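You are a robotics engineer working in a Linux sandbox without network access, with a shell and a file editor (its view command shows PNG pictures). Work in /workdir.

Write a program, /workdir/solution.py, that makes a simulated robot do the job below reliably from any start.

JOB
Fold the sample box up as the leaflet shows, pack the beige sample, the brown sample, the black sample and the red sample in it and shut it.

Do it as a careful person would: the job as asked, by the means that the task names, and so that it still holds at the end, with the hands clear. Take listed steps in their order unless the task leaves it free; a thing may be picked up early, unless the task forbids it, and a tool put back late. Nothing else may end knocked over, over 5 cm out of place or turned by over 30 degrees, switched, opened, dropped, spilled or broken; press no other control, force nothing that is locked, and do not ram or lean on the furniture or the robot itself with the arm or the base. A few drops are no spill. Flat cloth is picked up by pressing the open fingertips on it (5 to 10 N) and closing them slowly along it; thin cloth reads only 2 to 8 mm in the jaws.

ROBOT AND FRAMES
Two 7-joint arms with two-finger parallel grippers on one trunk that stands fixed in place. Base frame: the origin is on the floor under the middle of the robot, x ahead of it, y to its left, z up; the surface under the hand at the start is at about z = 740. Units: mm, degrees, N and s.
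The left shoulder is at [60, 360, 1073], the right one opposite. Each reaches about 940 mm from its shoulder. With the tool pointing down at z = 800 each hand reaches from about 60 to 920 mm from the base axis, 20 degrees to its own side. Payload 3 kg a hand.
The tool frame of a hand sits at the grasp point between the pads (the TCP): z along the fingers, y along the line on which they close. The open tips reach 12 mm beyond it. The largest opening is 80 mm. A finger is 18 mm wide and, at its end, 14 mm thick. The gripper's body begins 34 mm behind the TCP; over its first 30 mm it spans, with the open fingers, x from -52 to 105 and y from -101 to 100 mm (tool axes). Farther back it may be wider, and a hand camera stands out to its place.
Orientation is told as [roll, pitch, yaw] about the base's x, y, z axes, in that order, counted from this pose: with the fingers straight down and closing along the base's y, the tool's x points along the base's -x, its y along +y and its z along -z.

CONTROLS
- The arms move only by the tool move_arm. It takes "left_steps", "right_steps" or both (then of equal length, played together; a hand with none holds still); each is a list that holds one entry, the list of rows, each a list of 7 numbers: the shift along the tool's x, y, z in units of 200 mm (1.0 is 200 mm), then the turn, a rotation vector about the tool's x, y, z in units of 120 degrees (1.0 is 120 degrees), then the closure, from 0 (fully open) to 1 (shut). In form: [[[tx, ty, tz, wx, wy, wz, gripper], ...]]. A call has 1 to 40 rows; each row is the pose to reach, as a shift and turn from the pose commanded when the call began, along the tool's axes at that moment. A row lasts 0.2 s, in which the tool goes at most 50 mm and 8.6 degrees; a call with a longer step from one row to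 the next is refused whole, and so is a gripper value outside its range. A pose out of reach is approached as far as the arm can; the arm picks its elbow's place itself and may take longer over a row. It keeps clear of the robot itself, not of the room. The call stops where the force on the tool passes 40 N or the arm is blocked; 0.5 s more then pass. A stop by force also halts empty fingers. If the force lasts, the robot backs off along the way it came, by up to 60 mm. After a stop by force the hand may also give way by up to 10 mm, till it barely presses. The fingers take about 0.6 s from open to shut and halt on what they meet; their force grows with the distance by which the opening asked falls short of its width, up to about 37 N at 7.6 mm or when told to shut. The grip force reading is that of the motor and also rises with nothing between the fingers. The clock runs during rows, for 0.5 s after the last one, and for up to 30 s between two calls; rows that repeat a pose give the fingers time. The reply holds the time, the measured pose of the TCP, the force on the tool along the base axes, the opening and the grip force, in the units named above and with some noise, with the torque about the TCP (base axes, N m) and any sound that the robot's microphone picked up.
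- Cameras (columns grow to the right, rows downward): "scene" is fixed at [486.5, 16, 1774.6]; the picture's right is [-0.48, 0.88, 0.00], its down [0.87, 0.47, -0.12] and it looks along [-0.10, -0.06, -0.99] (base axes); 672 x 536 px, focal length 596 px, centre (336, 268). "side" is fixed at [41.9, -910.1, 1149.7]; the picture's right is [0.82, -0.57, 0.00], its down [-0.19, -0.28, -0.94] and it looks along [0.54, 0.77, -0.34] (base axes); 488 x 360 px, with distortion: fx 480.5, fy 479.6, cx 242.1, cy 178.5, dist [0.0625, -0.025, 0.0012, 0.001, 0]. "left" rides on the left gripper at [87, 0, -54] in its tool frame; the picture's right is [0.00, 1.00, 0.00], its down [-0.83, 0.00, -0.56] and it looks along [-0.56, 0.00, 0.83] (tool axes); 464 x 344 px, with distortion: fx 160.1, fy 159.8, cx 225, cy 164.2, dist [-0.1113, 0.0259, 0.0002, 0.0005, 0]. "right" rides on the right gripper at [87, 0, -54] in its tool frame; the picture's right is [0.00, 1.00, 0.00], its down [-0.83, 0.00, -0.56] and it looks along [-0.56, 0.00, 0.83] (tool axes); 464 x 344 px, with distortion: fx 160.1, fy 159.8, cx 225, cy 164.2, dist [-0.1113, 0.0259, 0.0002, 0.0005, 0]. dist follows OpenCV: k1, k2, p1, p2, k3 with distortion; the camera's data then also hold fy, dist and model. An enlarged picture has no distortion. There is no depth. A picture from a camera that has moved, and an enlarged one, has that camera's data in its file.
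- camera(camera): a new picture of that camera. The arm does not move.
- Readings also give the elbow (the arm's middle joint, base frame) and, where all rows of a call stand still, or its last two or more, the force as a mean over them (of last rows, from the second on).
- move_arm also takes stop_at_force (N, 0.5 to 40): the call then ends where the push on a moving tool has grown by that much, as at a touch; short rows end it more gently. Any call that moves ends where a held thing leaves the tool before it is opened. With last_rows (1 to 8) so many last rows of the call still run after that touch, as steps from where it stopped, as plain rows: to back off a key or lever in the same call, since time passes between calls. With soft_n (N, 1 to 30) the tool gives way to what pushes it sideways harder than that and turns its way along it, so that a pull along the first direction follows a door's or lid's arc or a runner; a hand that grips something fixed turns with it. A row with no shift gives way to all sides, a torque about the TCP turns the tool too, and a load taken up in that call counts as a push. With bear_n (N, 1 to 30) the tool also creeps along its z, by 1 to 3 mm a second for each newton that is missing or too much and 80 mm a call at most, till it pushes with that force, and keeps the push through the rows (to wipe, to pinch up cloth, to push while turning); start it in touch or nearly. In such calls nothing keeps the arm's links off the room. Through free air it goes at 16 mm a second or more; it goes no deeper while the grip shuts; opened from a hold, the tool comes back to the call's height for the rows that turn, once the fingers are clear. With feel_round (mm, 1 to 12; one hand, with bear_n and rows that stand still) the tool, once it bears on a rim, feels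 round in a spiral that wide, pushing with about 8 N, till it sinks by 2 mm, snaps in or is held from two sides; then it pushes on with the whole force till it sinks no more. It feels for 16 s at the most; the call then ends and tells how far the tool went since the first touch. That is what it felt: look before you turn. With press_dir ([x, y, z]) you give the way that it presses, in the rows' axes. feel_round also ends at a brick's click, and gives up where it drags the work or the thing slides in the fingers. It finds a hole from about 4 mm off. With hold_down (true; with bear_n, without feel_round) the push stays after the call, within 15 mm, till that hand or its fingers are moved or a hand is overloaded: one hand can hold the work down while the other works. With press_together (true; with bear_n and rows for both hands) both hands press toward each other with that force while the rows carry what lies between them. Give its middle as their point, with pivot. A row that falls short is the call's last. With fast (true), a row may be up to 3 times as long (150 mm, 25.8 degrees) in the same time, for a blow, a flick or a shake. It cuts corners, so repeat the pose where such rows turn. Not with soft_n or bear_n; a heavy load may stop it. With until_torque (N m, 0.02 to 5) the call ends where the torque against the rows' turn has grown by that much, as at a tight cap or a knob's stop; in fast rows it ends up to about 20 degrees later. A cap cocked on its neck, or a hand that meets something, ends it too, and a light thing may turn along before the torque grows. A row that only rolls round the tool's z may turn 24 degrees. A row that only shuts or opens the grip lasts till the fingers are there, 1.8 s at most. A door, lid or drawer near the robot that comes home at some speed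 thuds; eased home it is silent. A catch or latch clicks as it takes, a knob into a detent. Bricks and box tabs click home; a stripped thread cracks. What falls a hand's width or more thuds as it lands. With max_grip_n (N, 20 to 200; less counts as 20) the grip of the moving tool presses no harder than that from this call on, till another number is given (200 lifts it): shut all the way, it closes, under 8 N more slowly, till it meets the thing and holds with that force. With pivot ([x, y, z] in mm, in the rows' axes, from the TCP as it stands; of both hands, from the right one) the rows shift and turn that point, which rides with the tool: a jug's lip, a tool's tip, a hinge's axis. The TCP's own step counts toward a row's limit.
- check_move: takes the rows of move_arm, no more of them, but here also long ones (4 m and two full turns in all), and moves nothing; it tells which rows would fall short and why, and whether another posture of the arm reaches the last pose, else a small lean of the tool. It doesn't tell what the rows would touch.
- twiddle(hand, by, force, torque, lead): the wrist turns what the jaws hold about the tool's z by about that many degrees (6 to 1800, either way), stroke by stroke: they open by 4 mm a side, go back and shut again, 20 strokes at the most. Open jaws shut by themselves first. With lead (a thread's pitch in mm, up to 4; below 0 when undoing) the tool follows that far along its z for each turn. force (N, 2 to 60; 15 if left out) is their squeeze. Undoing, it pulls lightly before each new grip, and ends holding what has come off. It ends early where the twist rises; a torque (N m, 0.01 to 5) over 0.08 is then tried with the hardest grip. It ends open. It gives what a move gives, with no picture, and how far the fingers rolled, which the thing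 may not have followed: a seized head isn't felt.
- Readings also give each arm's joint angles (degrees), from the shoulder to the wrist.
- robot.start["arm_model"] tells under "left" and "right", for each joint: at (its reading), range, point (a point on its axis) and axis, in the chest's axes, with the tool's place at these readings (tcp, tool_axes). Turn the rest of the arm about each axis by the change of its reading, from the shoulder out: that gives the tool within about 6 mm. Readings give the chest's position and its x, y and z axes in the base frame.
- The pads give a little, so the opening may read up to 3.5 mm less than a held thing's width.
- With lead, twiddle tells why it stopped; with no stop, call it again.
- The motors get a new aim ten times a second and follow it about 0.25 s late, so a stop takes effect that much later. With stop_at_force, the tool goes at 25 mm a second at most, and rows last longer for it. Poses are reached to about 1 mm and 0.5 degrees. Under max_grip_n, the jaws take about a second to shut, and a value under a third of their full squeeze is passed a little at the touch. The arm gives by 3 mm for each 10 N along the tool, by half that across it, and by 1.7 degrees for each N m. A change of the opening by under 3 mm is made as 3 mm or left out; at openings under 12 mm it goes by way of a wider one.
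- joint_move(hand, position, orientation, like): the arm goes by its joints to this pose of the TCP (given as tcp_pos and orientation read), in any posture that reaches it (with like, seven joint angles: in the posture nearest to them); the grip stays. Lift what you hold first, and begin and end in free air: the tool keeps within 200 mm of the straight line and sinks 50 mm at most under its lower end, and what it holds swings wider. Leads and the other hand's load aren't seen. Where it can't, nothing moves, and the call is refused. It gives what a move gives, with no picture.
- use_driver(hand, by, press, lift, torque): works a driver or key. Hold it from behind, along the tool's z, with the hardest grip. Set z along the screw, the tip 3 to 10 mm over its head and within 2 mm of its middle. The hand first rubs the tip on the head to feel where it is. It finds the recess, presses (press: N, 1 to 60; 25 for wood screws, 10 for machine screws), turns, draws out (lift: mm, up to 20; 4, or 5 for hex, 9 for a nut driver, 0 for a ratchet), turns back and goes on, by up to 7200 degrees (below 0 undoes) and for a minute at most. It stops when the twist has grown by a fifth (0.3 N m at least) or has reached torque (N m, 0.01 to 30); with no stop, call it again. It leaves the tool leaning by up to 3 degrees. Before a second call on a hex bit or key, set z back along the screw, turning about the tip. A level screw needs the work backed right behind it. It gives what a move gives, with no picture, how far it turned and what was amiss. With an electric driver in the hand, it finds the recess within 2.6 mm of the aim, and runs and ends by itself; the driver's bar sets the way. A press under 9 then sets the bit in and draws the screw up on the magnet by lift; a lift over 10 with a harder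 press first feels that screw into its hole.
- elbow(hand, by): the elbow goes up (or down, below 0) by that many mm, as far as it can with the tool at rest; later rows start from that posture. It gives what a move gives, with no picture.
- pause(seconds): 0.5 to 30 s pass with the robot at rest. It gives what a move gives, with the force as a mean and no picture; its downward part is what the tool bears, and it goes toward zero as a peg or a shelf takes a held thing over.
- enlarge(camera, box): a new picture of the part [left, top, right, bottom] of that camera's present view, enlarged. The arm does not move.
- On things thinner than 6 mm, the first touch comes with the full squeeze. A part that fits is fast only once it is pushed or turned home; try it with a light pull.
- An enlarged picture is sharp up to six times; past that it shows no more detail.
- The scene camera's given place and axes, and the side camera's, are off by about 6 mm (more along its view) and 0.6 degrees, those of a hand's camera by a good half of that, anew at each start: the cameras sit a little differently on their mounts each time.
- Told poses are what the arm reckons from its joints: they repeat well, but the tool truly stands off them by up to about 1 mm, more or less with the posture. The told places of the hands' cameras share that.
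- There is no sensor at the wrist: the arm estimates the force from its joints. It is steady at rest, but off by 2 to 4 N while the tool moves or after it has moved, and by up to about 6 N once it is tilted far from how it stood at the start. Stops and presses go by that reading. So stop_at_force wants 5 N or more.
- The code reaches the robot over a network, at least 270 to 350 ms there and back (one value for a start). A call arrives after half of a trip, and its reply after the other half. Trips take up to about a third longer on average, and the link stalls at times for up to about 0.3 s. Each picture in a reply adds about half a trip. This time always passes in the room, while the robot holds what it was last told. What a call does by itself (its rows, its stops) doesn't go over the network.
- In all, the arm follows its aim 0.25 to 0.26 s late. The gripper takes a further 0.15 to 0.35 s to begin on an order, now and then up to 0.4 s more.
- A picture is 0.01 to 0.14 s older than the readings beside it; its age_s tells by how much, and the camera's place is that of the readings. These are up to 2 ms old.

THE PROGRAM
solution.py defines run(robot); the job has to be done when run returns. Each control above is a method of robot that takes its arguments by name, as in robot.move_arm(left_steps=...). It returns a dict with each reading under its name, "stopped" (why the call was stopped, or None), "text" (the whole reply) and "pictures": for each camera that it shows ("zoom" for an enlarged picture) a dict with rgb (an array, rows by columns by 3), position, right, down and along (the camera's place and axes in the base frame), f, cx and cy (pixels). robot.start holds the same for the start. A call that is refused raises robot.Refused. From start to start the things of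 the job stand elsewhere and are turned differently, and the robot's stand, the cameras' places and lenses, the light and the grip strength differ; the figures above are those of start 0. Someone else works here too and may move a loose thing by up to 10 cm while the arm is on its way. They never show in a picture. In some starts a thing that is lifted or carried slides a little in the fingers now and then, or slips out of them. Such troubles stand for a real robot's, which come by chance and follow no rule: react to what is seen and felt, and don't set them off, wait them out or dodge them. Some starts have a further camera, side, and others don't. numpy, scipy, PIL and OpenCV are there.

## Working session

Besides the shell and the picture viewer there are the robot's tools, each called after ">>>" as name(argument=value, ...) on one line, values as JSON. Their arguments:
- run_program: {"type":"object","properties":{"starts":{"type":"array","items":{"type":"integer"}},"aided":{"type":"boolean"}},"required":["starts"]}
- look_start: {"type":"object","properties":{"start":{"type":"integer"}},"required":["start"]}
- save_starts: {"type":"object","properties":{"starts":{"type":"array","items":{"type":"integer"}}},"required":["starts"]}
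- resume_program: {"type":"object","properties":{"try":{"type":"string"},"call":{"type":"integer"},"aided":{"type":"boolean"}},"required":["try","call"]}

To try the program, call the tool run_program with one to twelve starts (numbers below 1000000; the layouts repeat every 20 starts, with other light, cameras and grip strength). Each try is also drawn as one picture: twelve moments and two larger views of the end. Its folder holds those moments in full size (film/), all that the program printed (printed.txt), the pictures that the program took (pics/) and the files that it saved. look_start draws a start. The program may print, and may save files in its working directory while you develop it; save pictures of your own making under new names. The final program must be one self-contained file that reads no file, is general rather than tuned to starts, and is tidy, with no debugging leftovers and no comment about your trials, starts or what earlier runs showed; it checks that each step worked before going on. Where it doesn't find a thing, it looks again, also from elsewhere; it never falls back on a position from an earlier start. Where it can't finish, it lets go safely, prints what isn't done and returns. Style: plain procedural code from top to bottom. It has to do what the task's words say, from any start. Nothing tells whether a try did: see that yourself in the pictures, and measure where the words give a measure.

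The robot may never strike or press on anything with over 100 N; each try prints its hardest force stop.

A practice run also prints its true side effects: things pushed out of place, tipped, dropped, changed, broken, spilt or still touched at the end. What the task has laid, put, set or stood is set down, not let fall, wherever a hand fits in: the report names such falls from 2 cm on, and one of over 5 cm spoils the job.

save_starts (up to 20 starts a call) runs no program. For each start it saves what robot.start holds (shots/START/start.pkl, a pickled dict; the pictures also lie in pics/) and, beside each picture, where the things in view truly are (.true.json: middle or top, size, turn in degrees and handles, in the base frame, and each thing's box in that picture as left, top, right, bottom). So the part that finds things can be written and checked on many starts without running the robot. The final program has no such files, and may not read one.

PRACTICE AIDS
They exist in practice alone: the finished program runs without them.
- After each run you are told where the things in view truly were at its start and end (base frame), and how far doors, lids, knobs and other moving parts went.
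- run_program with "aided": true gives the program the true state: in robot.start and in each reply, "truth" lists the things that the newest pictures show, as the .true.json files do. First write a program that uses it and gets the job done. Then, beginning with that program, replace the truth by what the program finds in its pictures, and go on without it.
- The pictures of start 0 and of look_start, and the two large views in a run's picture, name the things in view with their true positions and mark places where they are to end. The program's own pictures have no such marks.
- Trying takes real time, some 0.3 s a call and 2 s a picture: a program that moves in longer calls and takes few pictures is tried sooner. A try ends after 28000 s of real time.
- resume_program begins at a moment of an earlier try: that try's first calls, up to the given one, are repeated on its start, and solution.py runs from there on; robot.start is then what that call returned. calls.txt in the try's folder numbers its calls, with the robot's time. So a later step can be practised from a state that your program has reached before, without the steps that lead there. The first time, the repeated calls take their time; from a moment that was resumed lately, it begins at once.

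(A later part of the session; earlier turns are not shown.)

```bash
cd /workdir; sed -n 330,720p dev/p3_job.py
```

```text
    hand = spot.worker
    inspect(spot)
    swing(hand, finger(depth + 7, 100))
    unloaded = force(hand)
    table = touch_table(hand, lambda height: finger(depth + 7, height))
    S.springy |= {name} | {child for child, panel in PANELS.items() if panel[0] == name}
    S.bends[name] = rest
    move(hand, [finger(depth + out, table + 0.3) for out in (7, 0, -3, -6)]
         + arc(depth - 7, (10, 20, 30, 40, 48)), 6, rest=1)
    move(hand, [finger(depth + 4, table + 0.65 * depth), finger(depth + 4, table + 2.3)], 10, rest=1)
    under = [finger(depth * cos(angle) - 4.2, table + max(1.7, depth * (sin(angle) - 0.25)))
             for angle in (15, 22, 31, 40, 50, 62, 75)]
    if feel(hand, under[:4], 6, 14):
        raise Hitch("the finger did not get under the panel")
    move(hand, under[4:], 6)
    move(hand, arc(0.765 * depth, np.linspace(90, top, 6), attitude_over), 8, rest=1)
    wait(seconds)
    push = np.linalg.norm(force(hand) - unloaded)
    move(hand, arc(0.765 * depth, [110], attitude_over) + [finger(22, 0.8 * depth), finger(22, 100)], 15)
    if name.startswith("side") and push < 4 or still_out(inspect(spot), name):
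        raise Hitch("the finger missed the panel")


def fold_side(end):
    crease(ON_FRONT, "side" + end, -55, lean(90, -5), 161, 8, 88)


def fold_ear(hand, name):
    """Swings an ear in between the sides with the pad of the outer finger."""
    spot = ON_FRONT if hand == "right" else ON_BACK
    across, along = (1 if name.endswith("+") else -1), (1 if hand == "left" else -1)

    def pad(inward, out, height, tilt=0, opening=46):
        attitude = lean(-90 * along, 5 * along, across * tilt)
        return at([across * (63.6 - inward), along * (78.2 + out), height], attitude, opening)

    inspect(spot, 80)
    swing(hand, pad(-28, 44, 100, 6, 80), droop=70 if across < 0 and S.box[0] < 450 else 35)
    settle(hand, pad(-28, 44, 13, 6, 80))
    set_opening(hand, 46)
    S.bends[name] = 84.0
    move(hand, [pad(36 * sin(angle) - 5, 36 * cos(angle) + 10, 13, 6) for angle in (-10, 5, 20, 35, 50)]
               + [pad(32, 24, 17, 3), pad(43, 10, 22)], 8)
    move(hand, [pad(10 + 36 * sin(angle), 10 + 36 * cos(angle), 22) for angle in np.linspace(105, 155, 4)], 10, rest=6)
    move(hand, [pad(44, 0, 22), pad(44, 8, 100)], 15)
    if still_out(inspect(spot, 46), name):
        raise Hitch("the ear still stands out")


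def straighten_sides():
    """Nudges both sides upright, so that the ears lie low enough for the front wall to roll over them."""
    inspect(ON_BACK, 36)
    for across in (-1, 1):
        move("left", [at([across * 94, 52, height], lean(-90, 8), 36) for height in (90, 33)])
        move("left", at([across * 70, 52, 33], lean(-90, 8), 36), 6, rest=2)
        move("left", [at([across * 84, 52, height], lean(-90, 8), 36) for height in (33, 90)], 15)


def finger_edge(y, height, tilt, opening, x, to_far, back=0):
    """The left hand across the front wall, with the tip of its rear finger at y and height: the pad's
    corner, or with back=14 the back's."""
    reach = back + opening / 2
    return at([x, y + reach * cos(tilt), height - reach * sin(tilt)], lean(0, tilt, to_far), opening)


def front_lies_flat():
    return still_out(look("left"), "inner wall", "wall top", "front wall")


def raise_front_wall():
    """Lifts the front strip by its edge, hooks the front finger behind it and stands the wall up."""
    hinge, depth = 81.6, 102.2

    def finger(out, height):
        return finger_edge(hinge + out, height, 0, 0, 45, 6, back=14)

    def hook(out, height, x=45, to_far=0):
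        return at([x, hinge + out - 40 * cos(20), height + table + 40 * sin(20)], lean(0, 20, to_far), 80)

    table = touch_table("left", lambda height: finger(depth + 7, height))
    move("left", [finger(depth + out, table + 0.3) for out in (7, 0, -3, -6)]
         + [finger((depth - 7 - angle / 4) * cos(angle), (depth - 7 - angle / 4) * sin(angle) + table)
            for angle in (6, 12, 20, 28, 36)], 8, rest=5)
    move("left", [finger(depth + 10, 60), hook(depth + 8, 60), hook(depth + 8, 6)], 20, rest=1)
    move("left", [hook(96, 7), hook(82, 18), hook(66, 42), hook(42, 62, 52, 5), hook(14, 68, 58, 10),
                  hook(0, 70, 58, 10)], 8, rest=15)
    move("left", [hook(45, 66, 58, 10), hook(75, 66, 58, 10), hook(75, 130, 58, 10)], 15)
    settle("left", at([45, 170, 130], lean(0, 0, 6), 80))
    if front_lies_flat():
        raise Hitch("the front wall still lies flat")


def roll_front_wall():
    """Stands the front wall up and curls the strip over it, till the inner wall hangs between the fingers.  The
    finger pushes close to the wall's top at first, so that the narrow strip there folds and forces the ears down.
    A strip that is curled already is straddled instead."""
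    if S.bends["inner wall"]:
        move("left", [finger_edge(y, z, 38, 80, 58, 10) for y, z in ((66, 130), (66, 64))], 20, rest=1)
        move("left", [finger_edge(23, 79, 38, 80, 58, 10), finger_edge(51, 57, 38, 44, 58, 10)], 6, rest=1)
    else:
        move("left", [finger_edge(y, z, 25, 70, 58, 10, 14) for y, z in ((150, 125), (150, 62), (118, 66))], 20, rest=1)
        move("left", [finger_edge(y, z, 25, 70, 58, 10, 14) for y, z in ((90, 71), (76, 69), (66, 63), (60, 57))], 6)
        push_through("left", [finger_edge(y, z, 25, 70, 58, 10) for y, z in ((72, 45), (60, 46), (48, 47))], 3, 3)
    push_through("left", [finger_edge(48, 47, 25, 44, 58, 10), finger_edge(43, 40, 12, 44, 58, 10),
                          finger_edge(42, 25, 0, 44, 58, 10)], 5, 1)
    S.bends["inner wall"] = 65.0
    push_through("left", [finger_edge(50, 16, 0, 34, 52, 5), finger_edge(54, 10, 0, 30, 52, 5)], 3, 1)


def press_tabs_home():
    """Pinches the inner wall against the front wall, which brings the tabs over their slots, and rocks the hand
    if they stick on the floor; then the fingers only guide the walls, while the hand's body presses on their top."""
    def astride(y, height, opening, tilt=0):
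        return at([52, y, height], lean(0, tilt, 5), opening)

    for y in (78.3, 79.5, 77, 78.3):
        move("left", astride(76, 10, 0), 3, rest=8, may_stop=True)
        aim_where_it_is("left")
        move("left", shifted("left", opening=0), rest=3, may_stop=True)
        if width("left") > 12.5:
            move("left", astride(76, 12, 0, 10), 1, rest=8, may_stop=True)
            move("left", astride(76, 10, 0), 1, rest=3, may_stop=True)
        if not 6 < width("left") < 12.5:
            raise Hitch(f"the front wall is {width('left'):.0f} mm thick between the fingers")
        S.box[:2] = place([0, tip_of("left")[1] - 78.3, 0], S.box)[:2]
        move("left", astride(78.3, tip_of("left")[2] - 4, 0), 2, may_stop=True)
        move("left", shifted("left", opening=9), rest=4, may_stop=True)
        move("left", astride(y, tip_of("left")[2] - 11.5, 9), 1.5, rest=3, may_stop=True)
        if S.clicks < 2:
            move("left", astride(78.3, 5, 16), 4, rest=3, may_stop=True)
        if S.clicks >= 2:
            return
    raise Hitch("the tabs were not heard to click")


def lock_front_wall():
    """Rolls the inner wall over the ears and pushes its tabs home."""
    hold_down(ON_BACK)
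    swing("left", at([45, 170, 130], lean(0, 0, 6)))
    S.springy |= {"front wall", "wall top", "inner wall", "tab+", "tab-"}
    S.bends.update({"front wall": 50.0, "wall top": 30.0})
    if not S.bends["inner wall"] and front_lies_flat():
        raise_front_wall()
    roll_front_wall()
    try:
        press_tabs_home()
    finally:
        move("left", shifted("left", UP * 5, width("left") + 24), 2, rest=3, may_stop=True)
    move("left", raised("left", 75))
    S.springy = {"back ear+", "back ear-"}
    S.bends.update({"front wall": 89.5, "wall top": 84.0, "inner wall": 95.0, "side+": 89.5, "side-": 89.5,
                    "front ear+": 90.0, "front ear-": 90.0})


def fold_near_wing():
    crease(ON_LID_END, "wing-", -216, lean(-90, 8), 156, 6, 90)


def fold_far_wing():
    crease(ON_LID, "wing+", -240, lean(90, -8), 156, 6, 90)


def fold_flap():
    """The flap is folded less far, so that it will spring against the inner wall and keep the lid shut."""
    crease(ON_LID, "flap", 50, lean(180, 0, 5), 134, 4, 76, lean(180, -10, 5))


def raise_back_wall():
    """Tips the tray on its back by the front wall and sets it down again.  The table bends the back wall,
    which then stays up at a slant with the lid."""
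    def astride(angle, opening=0, above=0):
        hinge = np.array([0, -81.6, CARD / 2])
        tip = [10, 78.3, 9 + 0.35 * to_far + above]
        return at(hinge + turn([1, 0, 0], angle) @ (tip - hinge), lean(0, -angle, to_far), opening)

    to_far = np.interp(S.box[0], (400, 600), (18, 0))
    withdraw_both()
    swing("right", astride(0, 40, 140), flare=0)
    locate("right")
    settle("right", [astride(0, 40, 60), astride(0, 40)], 25)
    set_opening("right", 0)
    if not 6 < width("right") < 12.5:
        raise Hitch("the front wall is not between the fingers")
    S.springy |= {"back wall", "lid", "flap", "wing+", "wing-"}
    S.bends["back wall"] = 44.0
    arc = [astride(angle) for angle in range(6, 91, 6)]
    move("right", arc, 20, rest=1, may_stop=True)
    wait(6)
    reached = np.argmin([np.linalg.norm(pose[0] - S.aim["right"][0]) for pose in arc])
    move("right", arc[reached::-1], 20, may_stop=True)
    feel("right", astride(0), 4, 8)
    set_opening("right", 40)
    move("right", raised("right", 70))
    withdraw("right")
    swing("left", at([0, 40, 170], lean(-90), 80))
    S.bends["back wall"] = likeliest_bend(locate("left"), "back wall", np.arange(0.0, 91, 3))
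    if S.bends["back wall"] < 18:
        raise Hitch("the lid has sunk back")


# ---------------------------------------------------------------- packing and shutting

# Where each sample goes in the tray, with the hand's yaw: three side by side and one across behind them.
SLOTS = {"beige": (-53, 8, 0), "brown": (0, 8, 0), "black": (53, 8, 0), "red": (0, -53, -90)}


def set_in_slot(colour, grip):
    """Carries the held sample low over the table, lifts it over the front wall and sets it down in its slot."""
    frame, _, _, span = grip
    x, y, yaw = SLOTS[colour]
    if at_the_tray(frame):
        way = [raised("left", 70)]
    else:
        start = within([*frame[:2], TABLE], S.box)
        way = [raised("left", 30), at([start[0], max(start[1], 150), 30], lean(frame[2] - S.box[2])),
               at([0, 160, 30], lean(0)), at([0, 145, 70], lean(0))]
    carry(colour, way + [at([0, 8, 70], lean(0))], span)
    locate("left")
    for nudge in ((0, 0), (0, -3), (0, 3), (3, 0), (-3, 0)):
        carry(colour, [at([x + nudge[0], y + nudge[1], 66], lean(yaw))], span)
        aim_where_it_is("left")
        lower(at([x + nudge[0], y + nudge[1], CARD + GRIP_HEIGHT - 1], lean(yaw)))
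        if tip_of("left")[2] < CARD + GRIP_HEIGHT + 7:
            break
    else:
        raise Hitch("the sample finds no room in the box")
    check_hold(colour, span)
    S.samples[colour] = np.array([*place(tip_of("left"), S.box)[:2], S.box[2] + yaw + 90])
    set_opening("left", 73)
    S.packed.append(colour)
    move("left", raised("left", 110))


def pack(colour):
    """Takes a sample by its ends and packs it; after a hitch, a sample that is still held is set down."""
    grip = take(colour, True)
    if grip is None:
        park(colour)
        grip = take(colour, True)
    if grip is None:
        raise Hitch("there is no room to take the sample by its ends")
    try:
        set_in_slot(colour, grip)
    except Hitch:
        if S.aim["left"][2] < 1:
            move("left", raised("left", 75))
            put_aside(colour, grip)
        raise


def on_lid(wall, lid, radius):
    """Y and height of a point on the outside of the lid, with the back wall and the lid bent by these angles."""
    both = wall + lid
    return (-81.6 - 47 * cos(wall) - radius * cos(both) - CARD / 2 * sin(both),
            CARD / 2 + 47 * sin(wall) + radius * sin(both) - CARD / 2 * cos(both))


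def from_behind(y, height, tilt):
    """The right hand's closed fingers, leaning back, with the front corner of their tips at y and height."""
    return at([0, y - 9 * cos(tilt), height - 9 * sin(tilt)], lean(90, -tilt))


def from_front(y, height, tilt):
    """The left hand's closed fingers, leaning forward, with the rear corner of their tips at y and height."""
    return at([0, y + 9 * cos(tilt), height - 9 * sin(tilt)], lean(-90, tilt))


def behind_lid(steps):
    return [from_behind(*on_lid(wall, lid, radius), tilt) for wall, lid, radius, tilt in steps]


def stand_back_wall():
    """The right fingertips push the lid upright by its end, then go down behind it and push by its hinge:
    there the wall has to follow."""
    move("right", raised("right", 280))
    swing("right", from_behind(-370, 280, 40))
    settle("right", [from_behind(y, z, 40) for y, z in ((-330, 140), (-300, 62), (-280, 62))], 30)
    move("right", behind_lid([(36, 4, 130, 40), (50, 15, 125, 40), (62, 18, 125, 40), (72, 22, 125, 40)])
         + [from_behind(-96, 112, 40), from_behind(-118, 54, 40)], 12)
    move("right", [from_behind(y, height, 40) for y, height in ((-105, 59), (-93, 64), (-76, 67))], 6, rest=1)


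def shut_lid():
    """The right hand swings the lid over; the left steadies the tray, then tucks the flap inside."""
    swing("left", at([0, 60, 190], lean(-90)))
    locate("left")
    settle("left", [from_front(75, 95, 35), from_front(75, 62, 35)])
    move("left", from_front(75, 49, 35), 2, rest=1)
    stand_back_wall()
    move("right", behind_lid([(89, 35, 35, 35), (89, 48, 50, 30), (89, 58, 65, 25), (89, 63, 72, 25)]), 8, rest=1)
    move("left", [from_front(88, 62, 35), from_front(105, 80, 25)], 10)
    move("right", behind_lid([(89, 68, 76, 25)]), 8, rest=1)
    move("left", [from_front(y, z, 25) for y, z in ((90, 82), (75, 80), (66, 76))], 6, rest=1)
    move_both([from_front(y, z, 25) for y, z in ((67, 66), (68, 58), (71, 58))],
              behind_lid([(89, 73, 78, 25), (89, 79, 80, 25), (89, 84, 81, 25)]), 4, rest=1)
    move("left", [from_front(88, 62, 25), from_front(150, 90, 25)], 10)
    feel("right", behind_lid([(90, 87, 82, 20), (90, 97, 84, 15)]), 4, 25)
    pressed = tip_of("right")[2]
    wait(8)
    move("right", raised("right", 80), 15)
    settle("right", at([0, -60, 200], lean(90)))
    S.bends.update({"back wall": 88.0, "lid": 92.0, "flap": 88.0})
    wait(5)
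    settle("left", at([0, 170, 130], lean(-90)))
    S.bends["lid"] = likeliest_bend(locate("left"), "lid", np.arange(30.0, 97, 2))
    if pressed > 54 or S.bends["lid"] < 85:
        raise Hitch("the lid is not down")


# ---------------------------------------------------------------- the job

def get_ready():
    views = attempt("find the blank", survey)
    attempt("measure the blank", calibrate_cameras)
    map_table(views)
    look_for_samples(COLOURS, views)
    S.work = work_place()
    swing("right", at([480, -400, 200], lean(0), 0, BASE))
    clear_the_way()
    attempt("slide the blank to its place", slide_blank)


def fold_sides():
    for end in "+-":
        attempt("fold a side up", fold_side, end)


def fold_ears():
    for hand, name in (("right", "back ear-"), ("right", "back ear+"), ("left", "front ear+"), ("left", "front ear-")):
        attempt(f"fold a {name[:-1]} in", fold_ear, hand, name)


def fold_front():
    attempt("straighten the sides", straighten_sides)
    attempt("lock the front wall", lock_front_wall, tries=5)


def fold_lid():
    attempt("fold the near wing", fold_near_wing)
    attempt("fold the far wing", fold_far_wing)
    attempt("fold the flap", fold_flap)


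def fold_back():
    attempt("raise the back wall", raise_back_wall)


def pack_samples():
    for colour in COLOURS:
        attempt(f"pack the {colour} sample", pack, colour, tries=5)


def shut():
    attempt("shut the lid", shut_lid)


STEPS = [("laying the blank out", get_ready), ("folding the sides", fold_sides), ("folding the ears", fold_ears),
         ("locking the front wall", fold_front), ("folding the wings and the flap", fold_lid),
         ("raising the back wall", fold_back), ("packing the samples", pack_samples), ("shutting the lid", shut)]


def begin(robot):
    S.robot, S.reading = robot, robot.start
    S.aim = {hand: measured(hand) for hand in HANDS}
    S.camera_error = {hand: np.zeros(6) for hand in HANDS}
    S.box, S.to_edge = np.array([500.0, 0.0, 0.0]), np.ones(MAP.shape[:2])
    S.bends, S.springy = dict.fromkeys(PANELS, 0.0), set()
    S.holds, S.samples, S.packed, S.clicks = {}, {}, [], 0


def run(robot):
    begin(robot)
    for index, (_, step) in enumerate(STEPS):
        try:
            step()
        except (GiveUp, Hitch, robot.Refused) as trouble:
            print(f"Stopped: {trouble}.  Not done: {', '.join(name for name, _ in STEPS[index:])}.")
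            break
    else:
        print("The box is folded, packed and shut.")
    withdraw_both()
```

```bash
cd /workdir; cat dev/p2_vision.py dev/p2b_things.py
```

```text
# ---------------------------------------------------------------- pictures

FOCAL, CENTRE, VIEW_SIZE = 160.0, np.array([250.0, 180.0]), (500, 290)
CARD_WARMTH = 0.36      # log(red / blue) of the card, over that of the table
CARD_BLOOM = 0.45       # pixels by which the bright card looks larger than it is


def project(view, points, error=None):
    """Pixels of base-frame points; error is the camera's shift and turn off its told place."""
    error = S.camera_error[view.hand] if error is None else error
    seen = ((points - view.position) @ view.axes.T - error[:3]) @ turn(error[3:], 1.0)
    return CENTRE + FOCAL * seen[..., :2] / np.maximum(seen[..., 2:], 5.0)


def on_table(eye, points):
    """Where the lines of sight through these points meet the plane of the table."""
    return eye + (points - eye) * (eye[2] - TABLE) / np.maximum(eye[2] - points[..., 2:], 20)


def pick(image, pixels):
    pixels = pixels.astype(np.float32)
    return cv2.remap(image, pixels[..., 0], pixels[..., 1], cv2.INTER_LINEAR)


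def paint(mask, pixels, value=1):
    cv2.fillConvexPoly(mask, cv2.convexHull(np.round(pixels * 8).astype(np.int32)), value, shift=3)


def hand_parts(pose):
    """The corners of boxes that enclose a hand: both fingers first, then the body, camera and wrist."""
    position, axes, opening = pose
    inner = opening / 2 - 3
    boxes = [((-13, 13), (s * inner, s * (inner + 26)), (-34, 15)) for s in (1, -1)]
    boxes += [((-35, 35), (-105, 105), (-160, -32)), ((-55, 108), (-20, 20), (-115, -32)),
              ((-70, 70), (-70, 70), (-330, -160))]
    return [np.array(np.meshgrid(*box)).reshape(3, -1).T @ axes.T + position for box in boxes]


def make_view(hand, picture, reading):
    """A hand's picture without distortion, as log colours, with the hands masked out."""
    lens = np.array([[picture["f"], 0, picture["cx"]], [0, picture.get("fy", picture["f"]), picture["cy"]], [0, 0, 1]])
    ideal = np.array([[FOCAL, 0, CENTRE[0]], [0, FOCAL, CENTRE[1]], [0, 0, 1]])
    pixels = cv2.initUndistortRectifyMap(lens, np.array(picture.get("dist", [0.0] * 5), float), None, ideal,
                                         VIEW_SIZE, cv2.CV_32FC2)[0]
    rgb = np.asarray(picture["rgb"], np.float32)
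    view = SimpleNamespace(hand=hand, position=np.array(picture["position"], float),
                           axes=np.array([picture[k] for k in ("right", "down", "along")], float),
                           colour=np.log(pick(rgb, pixels) + 8))
    view.warmth = view.colour[..., 0] - view.colour[..., 2]
    valid = (pick(np.ones(rgb.shape[:2], np.float32), pixels) > 0.99).astype(np.uint8)
    for other in HANDS:
        for part in hand_parts(measured(other, reading))[:2 if other == hand else None]:
            paint(valid, project(view, part), 0)
    view.valid = cv2.erode(valid, np.ones((5, 5), np.uint8), borderValue=0).astype(np.float32)
    return view


def look(hand):
    reply = S.robot.camera(camera=hand)
    return make_view(hand, reply["pictures"][hand], S.reading)


def chroma(colour):
    return colour[..., :1] - colour[..., 1:]


def table_tint(views):
    """The commonest chroma in the middle of the table, as one camera shows it."""
    patch = grid(np.arange(540, 700, 4), np.arange(-480, 400, 4), TABLE)
    found = []
    for view in views:
        pixels = project(view, patch)
        found.append(chroma(pick(view.colour, pixels))[pick(view.valid, pixels) > 0.99])
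    found = np.vstack(found)
    found = found[found[:, 1] < np.percentile(found[:, 1], 20) + CARD_WARMTH / 3]
    return np.median(found, 0)


def cardness(view):
    """+1 where the picture shows card, -1 where it shows something cooler, 0 where it shows nothing."""
    return np.clip((view.warmth - S.tint[view.hand][1]) / CARD_WARMTH * 4 - 1.8, -1, 1) * view.valid


# ---------------------------------------------------------------- finding the box

def rim_points(outline):
    """Points along an outline and their outward normals."""
    points, normals = [], []
    for a, b in zip(outline, outline[1:] + outline[:1]):
        a, b = np.array([*a, 0.0]), np.array([*b, 0.0])
        length = np.linalg.norm(b - a)
        for share in np.linspace(0, 1, int(length / 5) + 3)[1:-1]:
            points.append(a + share * (b - a))
            normals.append(np.cross(b - a, UP) / length)
    return np.array(points), np.array(normals)


RIMS = {name: rim_points(panel[3]) for name, panel in PANELS.items()}
CORNERS = {name: np.array([(x, y, z) for x, y in panel[3] for z in (-CARD / 2, CARD / 2)])
           for name, panel in PANELS.items()}


def panel_frames(frame, bends):
    """For each panel, the turn and shift that take it from the flat blank to its place."""
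    frames = {None: (turn(UP, frame[2]), np.array([frame[0], frame[1], TABLE + CARD / 2]))}
    for name, (parent, hinge, way, _) in PANELS.items():
        axes, origin = frames[parent]
        if bends.get(name):
            bent = turn([way[1], -way[0], 0], bends[name])
            hinge = np.array([*hinge, 0.0])
            axes, origin = axes @ bent, origin + axes @ (hinge - bent @ hinge)
        frames[name] = axes, origin
    return frames


def silhouette(view, frame, bends, names=PANELS):
    mask = np.zeros(VIEW_SIZE[::-1], np.uint8)
    frames = panel_frames(frame, bends)
    for name in names:
        paint(mask, project(view, CORNERS[name] @ frames[name][0].T + frames[name][1]))
    return mask.astype(np.float32)


def match_outline(view, frame, bends, reach, springy=()):
    """Pairs points on the box's expected outline with the edges of card seen within reach of them.
    The springy panels, whose angles are only roughly known, take no part, and beyond the table's edge
    the outline need not show."""
    frames = panel_frames(frame, bends)
    mask = silhouette(view, frame, bends)
    valid = view.valid * (1 - cv2.dilate(silhouette(view, frame, bends, springy), np.ones((7, 7))))
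    steps = np.arange(-reach - 1.5, reach + 1.6, 0.25)
    matches, expected = [], 0
    for name, (points, normals) in RIMS.items():
        axes, origin = frames[name]
        sight = (view.position - origin) @ axes - points
        points = points - np.outer(np.sign(sight[:, 2]) * np.sign((sight * normals).sum(1)), UP) * CARD / 2
        pixels = project(view, points @ axes.T + origin)
        along = project(view, (points + np.cross(UP, normals)) @ axes.T + origin) - pixels
        out = along[:, ::-1] * [1, -1] / (np.linalg.norm(along, axis=1, keepdims=True) + 1e-9)
        ends = pixels[:, None] + out[:, None] * np.array([[-3], [3]])
        sides = pick(mask, ends)
        out *= np.sign(sides[:, :1] - sides[:, 1:])
        usable = (np.abs(sides[:, 0] - sides[:, 1]) > 0.9) & (pick(valid, ends).min(1) > 0.99)
        usable &= pick(mask, pixels[:, None] + 1.5 * out[:, None])[:, 0] < 0.7
        if not usable.any():
            continue
        points, pixels, out = points[usable], pixels[usable], out[usable]
        line = pixels[:, None] + out[:, None] * steps[:, None]
        profile = cv2.blur(pick(view.warmth, line), (5, 1))
        drop = (profile[:, :-8] - profile[:, 8:]) * (pick(view.valid, line)[:, 4:-4] > 0.99)
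        drop *= drop == cv2.dilate(drop, np.ones((1, 7)))
        offsets = steps[4:-4][(drop * (1 - 0.3 * np.abs(steps[4:-4]) / reach)).argmax(1)]
        found = (drop.max(1) > CARD_WARMTH / 5) & (np.abs(offsets) <= reach)
        backdrop = on_table(view.position, points @ axes.T + origin)
        expected += (found | (room(S.to_edge, backdrop) > 0)).sum()
        matches.append((name, points[found], (pixels + out * (offsets[:, None] - CARD_BLOOM))[found], out[found]))
    return matches, expected


def fit_box(views, frame, cameras=(), reaches=(9, 5, 3, 2.5)):
    """Fits the box's place, and the errors of the named cameras, to the outlines in the views."""
    start = np.r_[frame, np.zeros(6 * len(cameras))]
    doubt = np.r_[5, 5, 1.5, [2, 2, 4, 0.2, 0.2, 0.2] * len(cameras)]

    def misses(values):
        frames, errors = panel_frames(values[:3], S.bends), dict(zip(cameras, values[3:].reshape(-1, 6)))
        result = [(values - start) / doubt * 0.6]
        for view, (matches, _) in zip(views, matched):
            if matches:
                points = np.vstack([p @ frames[name][0].T + frames[name][1] for name, p, _, _ in matches])
                seen, out = (np.vstack([match[k] for match in matches]) for k in (2, 3))
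                result.append(((project(view, points, errors.get(view.hand)) - seen) * out).sum(1))
        return np.concatenate(result)

    values = start
    for reach in reaches:
        matched = [match_outline(view, values[:3], S.bends, reach, S.springy) for view in views]
        values = least_squares(misses, values, loss="cauchy", f_scale=reach / 4, x_scale=doubt, max_nfev=12).x
        S.camera_error.update(zip(cameras, values[3:].reshape(-1, 6)))
    hits = int((np.abs(misses(values)[len(values):]) < 1.8).sum())
    expected = sum(count for _, count in matched)
    return SimpleNamespace(frame=values[:3], hits=hits, expected=expected, share=hits / max(1, expected))


def search_box(view, frame, span, yaws):
    """The place within span of the given one where the box's outline fits the card in the view best."""
    step, shifts = 4.0, int(span / 4)
    near = grid(*[np.arange(-110, 111) * step] * 2) + [frame[0], frame[1], TABLE]
    wide = grid(*[np.arange(-110 - shifts, 111 + shifts) * step] * 2) + [frame[0], frame[1], TABLE]
    seen = pick(cardness(view), project(view, wide))
    best = -np.inf, frame
    for yaw in yaws:
        frames = panel_frames((frame[0], frame[1], yaw), S.bends)
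        shape = np.zeros(near.shape[:2], np.uint8)
        for name in PANELS:
            cast = on_table(view.position, CORNERS[name] @ frames[name][0].T + frames[name][1])
            paint(shape, (cast - near[0, 0])[:, 1::-1] / step)
        shape = shape.astype(np.float32)
        score = cv2.matchTemplate(seen, shape - cv2.GaussianBlur(shape, (0, 0), 4), cv2.TM_CCORR)
        i, j = np.unravel_index(score.argmax(), score.shape)
        if score[i, j] > best[0]:
            best = score[i, j], np.array([frame[0] + (i - shifts) * step, frame[1] + (j - shifts) * step, yaw])
    return best[1]


def locate(hand):
    """Looks where the box is now, and returns the view.  While it is held down, its steady panels may be
    out of sight."""
    view = look(hand)
    fit = fit_box([view], S.box)
    if S.holds and fit.expected < 30:
        return view
    if fit.share < 0.8:
        other = fit_box([view], search_box(view, S.box, 130, S.box[2] + np.arange(-39, 40, 3)))
        if other.hits > 1.2 * fit.hits and other.share > fit.share:
            fit = other
    if fit.hits < 20 or fit.share < 0.5:
        raise Lost("the box was not seen clearly")
    S.box = fit.frame
    return view


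def locate_from_above():
    """Searches a wider stretch of the table for the box, from high up."""
    move("left", raised("left", 300))
    swing("left", at([np.clip(S.box[0], 450, 600), S.box[1] + 60, 300], lean(-90), S.aim["left"][2], BASE))
    view = look("left")
    fit = fit_box([view], search_box(view, S.box, 200, S.box[2] + np.arange(-45, 46, 3)))
    if fit.hits > 30 and fit.share > 0.5:
        S.box = fit.frame


def still_out(view, name, *parents):
    """Whether card is seen over the table where a panel would be if it and these parents were not folded."""
    axes, origin = panel_frames(S.box, {**S.bends, **dict.fromkeys((name, *parents), 0)})[name]
    low, high = CORNERS[name].min(0), CORNERS[name].max(0)
    shares = np.linspace(0.15, 0.85, 12)
    points = (low + grid(shares, shares, 0.5) * (high - low)) @ axes.T + origin
    pixels = project(view, points)
    telling = (pick(view.valid - cv2.dilate(silhouette(view, S.box, S.bends), np.ones((7, 7))), pixels) > 0.99)
    telling &= room(S.to_edge, on_table(view.position, points)) > 0
    return telling.sum() > 10 and pick(cardness(view), pixels)[telling].mean() > -0.2


def likeliest_bend(view, name, angles):
    """The angle of one panel at which most of the expected outline is really seen."""
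    def support(angle):
        matches, expected = match_outline(view, S.box, {**S.bends, name: angle}, 2)
        return 2 * sum(len(match[1]) for match in matches) - expected
    return max(angles, key=support)


# ---------------------------------------------------------------- finding the samples and the free table

# Each sample's top against the table: its log brightness, the root of its redness, and the spread of that.
LOOKS = {"beige": (0.2, 0.33, 0.07), "brown": (-0.45, 0.44, 0.08),
         "black": (-0.5, 0.11, 0.1), "red": (-0.45, 0.85, 0.17)}
WAYS = [(axis, way) for axis in (0, 1) for way in (1, -1)]


def band(image, axis, first, last):
    """Each pixel's mean over the pixels from first to last steps further along an axis."""
    steps = np.arange(-np.ceil(max(abs(first), abs(last))), np.ceil(max(abs(first), abs(last))) + 1)
    kernel = np.clip(np.minimum(steps - min(first, last), max(first, last) - steps) + 1, 0, 1)
    kernel = (kernel / kernel.sum()).astype(np.float32)
    return cv2.filter2D(image, -1, kernel[:, None] if axis == 0 else kernel[None], borderType=cv2.BORDER_CONSTANT)


def outer_edges(view, ticks, frame):
    """For each way out of a block that stands square to the frame: where its outline may run, and where
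    the view can tell.  A side that faces the camera ends at its foot, any other at its top."""
    eye, step, slopes, valid = within(view.position, frame), ticks[1] - ticks[0], [], []
    for height in (0.5, SAMPLE[2] - 0.5):
        pixels = project(view, place(grid(ticks, ticks, height), frame))
        colour = pick(view.colour, pixels)
        slopes.append([np.sqrt(cv2.Sobel(colour, -1, axis, 1 - axis) ** 2 @ np.ones(3, np.float32)) / 8
                       for axis in (0, 1)])
        valid.append(pick(view.valid, pixels))
    edges = {}
    for axis, way in WAYS:
        facing = np.expand_dims(way * (eye[axis] - ticks) > 0, 1 - axis)
        slope, seen = np.where(facing, slopes[0][axis], slopes[1][axis]), np.where(facing, *valid)
        beyond = band(slope, axis, 3 * way, 6 * way)
        crest = slope / (cv2.dilate(slope, np.ones((5, 1) if axis == 0 else (1, 5))) + 1e-4)
        sharp = np.clip((slope - beyond - 0.01) / (beyond + 0.025), 0, 1) * crest ** 2 * seen
        if step < 2:
            sharp = 0.77 * cv2.dilate(sharp, np.ones((3, 1) if axis == 0 else (1, 3)))
        edges[axis, way] = 1.5 * band(sharp, axis, -1.6 / step, 1.6 / step), seen
    return edges


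def find_samples(views, middle, span, step):
    """Blocks of a sample's size within span of middle, the most likely first."""
    ticks = np.arange(-int(span / step), int(span / step) + 1) * step
    found = []
    for yaw in np.arange(0, 90, 2.5 * step):
        frame = (*middle, yaw)
        edges = [outer_edges(view, ticks, frame) for view in views]
        edges = {key: sum(e[key][0] for e in edges) / np.maximum(sum(e[key][1] for e in edges), 1) for key in WAYS}
        for size, quarter in ((SAMPLE[:2], 0), (SAMPLE[1::-1], 90)):
            score = 1
            for axis, way in WAYS:
                run, out = 0.42 * size[1 - axis] / step, way * (size[axis] / 2 - 0.7) / step
                score = score * band(band(edges[axis, way], 1 - axis, -run, run), axis, out, out)
            for i, j in np.argwhere((score == cv2.dilate(score, np.ones((15, 15)))) & (score > 0.02)):
                found.append((score[i, j], np.array([*place([ticks[i], ticks[j], 0], frame)[:2], yaw + quarter])))
    samples = []
    for score, frame in sorted(found, key=lambda item: -item[0]):
        if all(np.linalg.norm(frame[:2] - other.frame[:2]) > 40 for other in samples):
            samples.append(SimpleNamespace(frame=frame, score=score, colour=top_colour(views, frame)))
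    return samples


def top_colour(views, frame):
    """Brightness, redness and warmth of a sample's top, against the table's."""
    top = place(grid(np.linspace(-27, 27, 10), np.linspace(-17, 17, 7), SAMPLE[2]), frame)
    around = place(grid(np.linspace(-80, 80, 12), np.linspace(-70, 70, 12)), frame)
    found = []
    for view in views:
        colours = [pick(view.colour, project(view, points))[pick(view.valid, project(view, points)) > 0.99]
                   for points in (top, around)]
        if len(colours[0]) > top[..., 0].size / 2:
            found.append([np.percentile(colours[0][:, 1], 30) - np.median(colours[1][:, 1]),
                          *(np.median(chroma(colours[0]), 0) - S.tint[view.hand])])
    return np.mean(found, 0) if found else np.zeros(3)


CELL = 4.0
MAP = grid(np.arange(150, 1050, CELL), np.arange(-750, 600, CELL), TABLE)


def disc(radius):
    return cv2.getStructuringElement(cv2.MORPH_ELLIPSE, (2 * int(radius / CELL) + 1,) * 2)


def map_table(views):
    """Finds the table top as the smooth stretch of its tint round the blank, and the leaflet as the
    large gap in that stretch."""
    blank = np.zeros(MAP.shape[:2], np.uint8)
    for name, (axes, origin) in list(panel_frames(S.box, {}).items())[1:]:
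        paint(blank, (CORNERS[name] @ axes.T + origin - MAP[0, 0])[:, 1::-1] / CELL)
    blank, bare = cv2.dilate(blank, disc(24)), np.zeros_like(blank)
    for view in views:
        colour = cv2.GaussianBlur(view.colour, (0, 0), 1)
        slope = np.hypot(cv2.Sobel(colour, -1, 1, 0), cv2.Sobel(colour, -1, 0, 1)).max(2) / 8
        plain = (slope < 0.04) & (np.abs(cv2.blur(chroma(colour), (3, 3)) - S.tint[view.hand]) < [0.055, 0.08]).all(2)
        plain = (pick(plain * view.valid, project(view, MAP)) > 0.5).astype(np.uint8)
        count, labels, stats, _ = cv2.connectedComponentsWithStats(cv2.morphologyEx(plain, cv2.MORPH_OPEN, disc(8)))
        for label in range(1, count):
            if stats[label, cv2.CC_STAT_AREA] * CELL ** 2 > 150 ** 2 and blank[labels == label].any():
                bare[labels == label] = 1
    if not bare.any():
        raise GiveUp("the table top was not found")
    top = np.zeros_like(bare)
    paint(top, np.argwhere(cv2.morphologyEx(bare, cv2.MORPH_OPEN, disc(24)))[:, ::-1])
    hidden = cv2.morphologyEx(top & ~(bare | blank) & 1, cv2.MORPH_OPEN, disc(16))
    _, labels, stats, _ = cv2.connectedComponentsWithStats(hidden)
    behind = MAP[..., 0] > S.box[0] + 100
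    sizes = np.bincount(labels[behind & (labels > 0)], minlength=1)
    leaflet = (labels == sizes.argmax()) & (labels > 0)
    S.to_edge = cv2.distanceTransform(top, cv2.DIST_L2, 5) * CELL
    S.to_leaflet = cv2.distanceTransform((~leaflet).astype(np.uint8), cv2.DIST_L2, 5) * CELL


def room(distances, points):
    """Looks points of the base frame up in one of the table's distance maps."""
    cells = np.round((np.asarray(points)[..., :2] - MAP[0, 0, :2]) / CELL).astype(int)
    cells = np.clip(cells, 0, np.array(distances.shape) - 1)
    return distances[cells[..., 0], cells[..., 1]]


def see_samples(views, middle, span, step):
    """Notes where the samples that aren't packed yet lie, as far as the views show; returns their colours."""
    found = [sample for sample in find_samples(views, middle, span, step)
             if sample.score > 0.15 and room(S.to_edge, sample.frame) > 0 and room(S.to_leaflet, sample.frame) > 0]
    wanted = [colour for colour in COLOURS if colour not in S.packed]
    costs = np.full((len(wanted), len(found) + len(wanted)), 12.0)
    for i, colour in enumerate(wanted):
        brightness, redness, spread = LOOKS[colour]
        for j, sample in enumerate(found):
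            moved = np.linalg.norm(sample.frame[:2] - S.samples[colour][:2]) if colour in S.samples else 0
            costs[i, j] = (((sample.colour[0] - brightness) / 0.35) ** 2 + min(moved / 30, 2) + 0.8 / sample.score
                           + ((np.sqrt(max(sample.colour[1], 0)) - redness) / spread) ** 2 - 2)
            if any(np.linalg.norm(sample.frame[:2] - S.samples[other][:2]) < 20 for other in S.packed):
                costs[i, j] = 99
    seen = {wanted[i]: found[j].frame for i, j in zip(*linear_sum_assignment(costs)) if j < len(found)}
    S.samples.update(seen)
    return set(seen)
```

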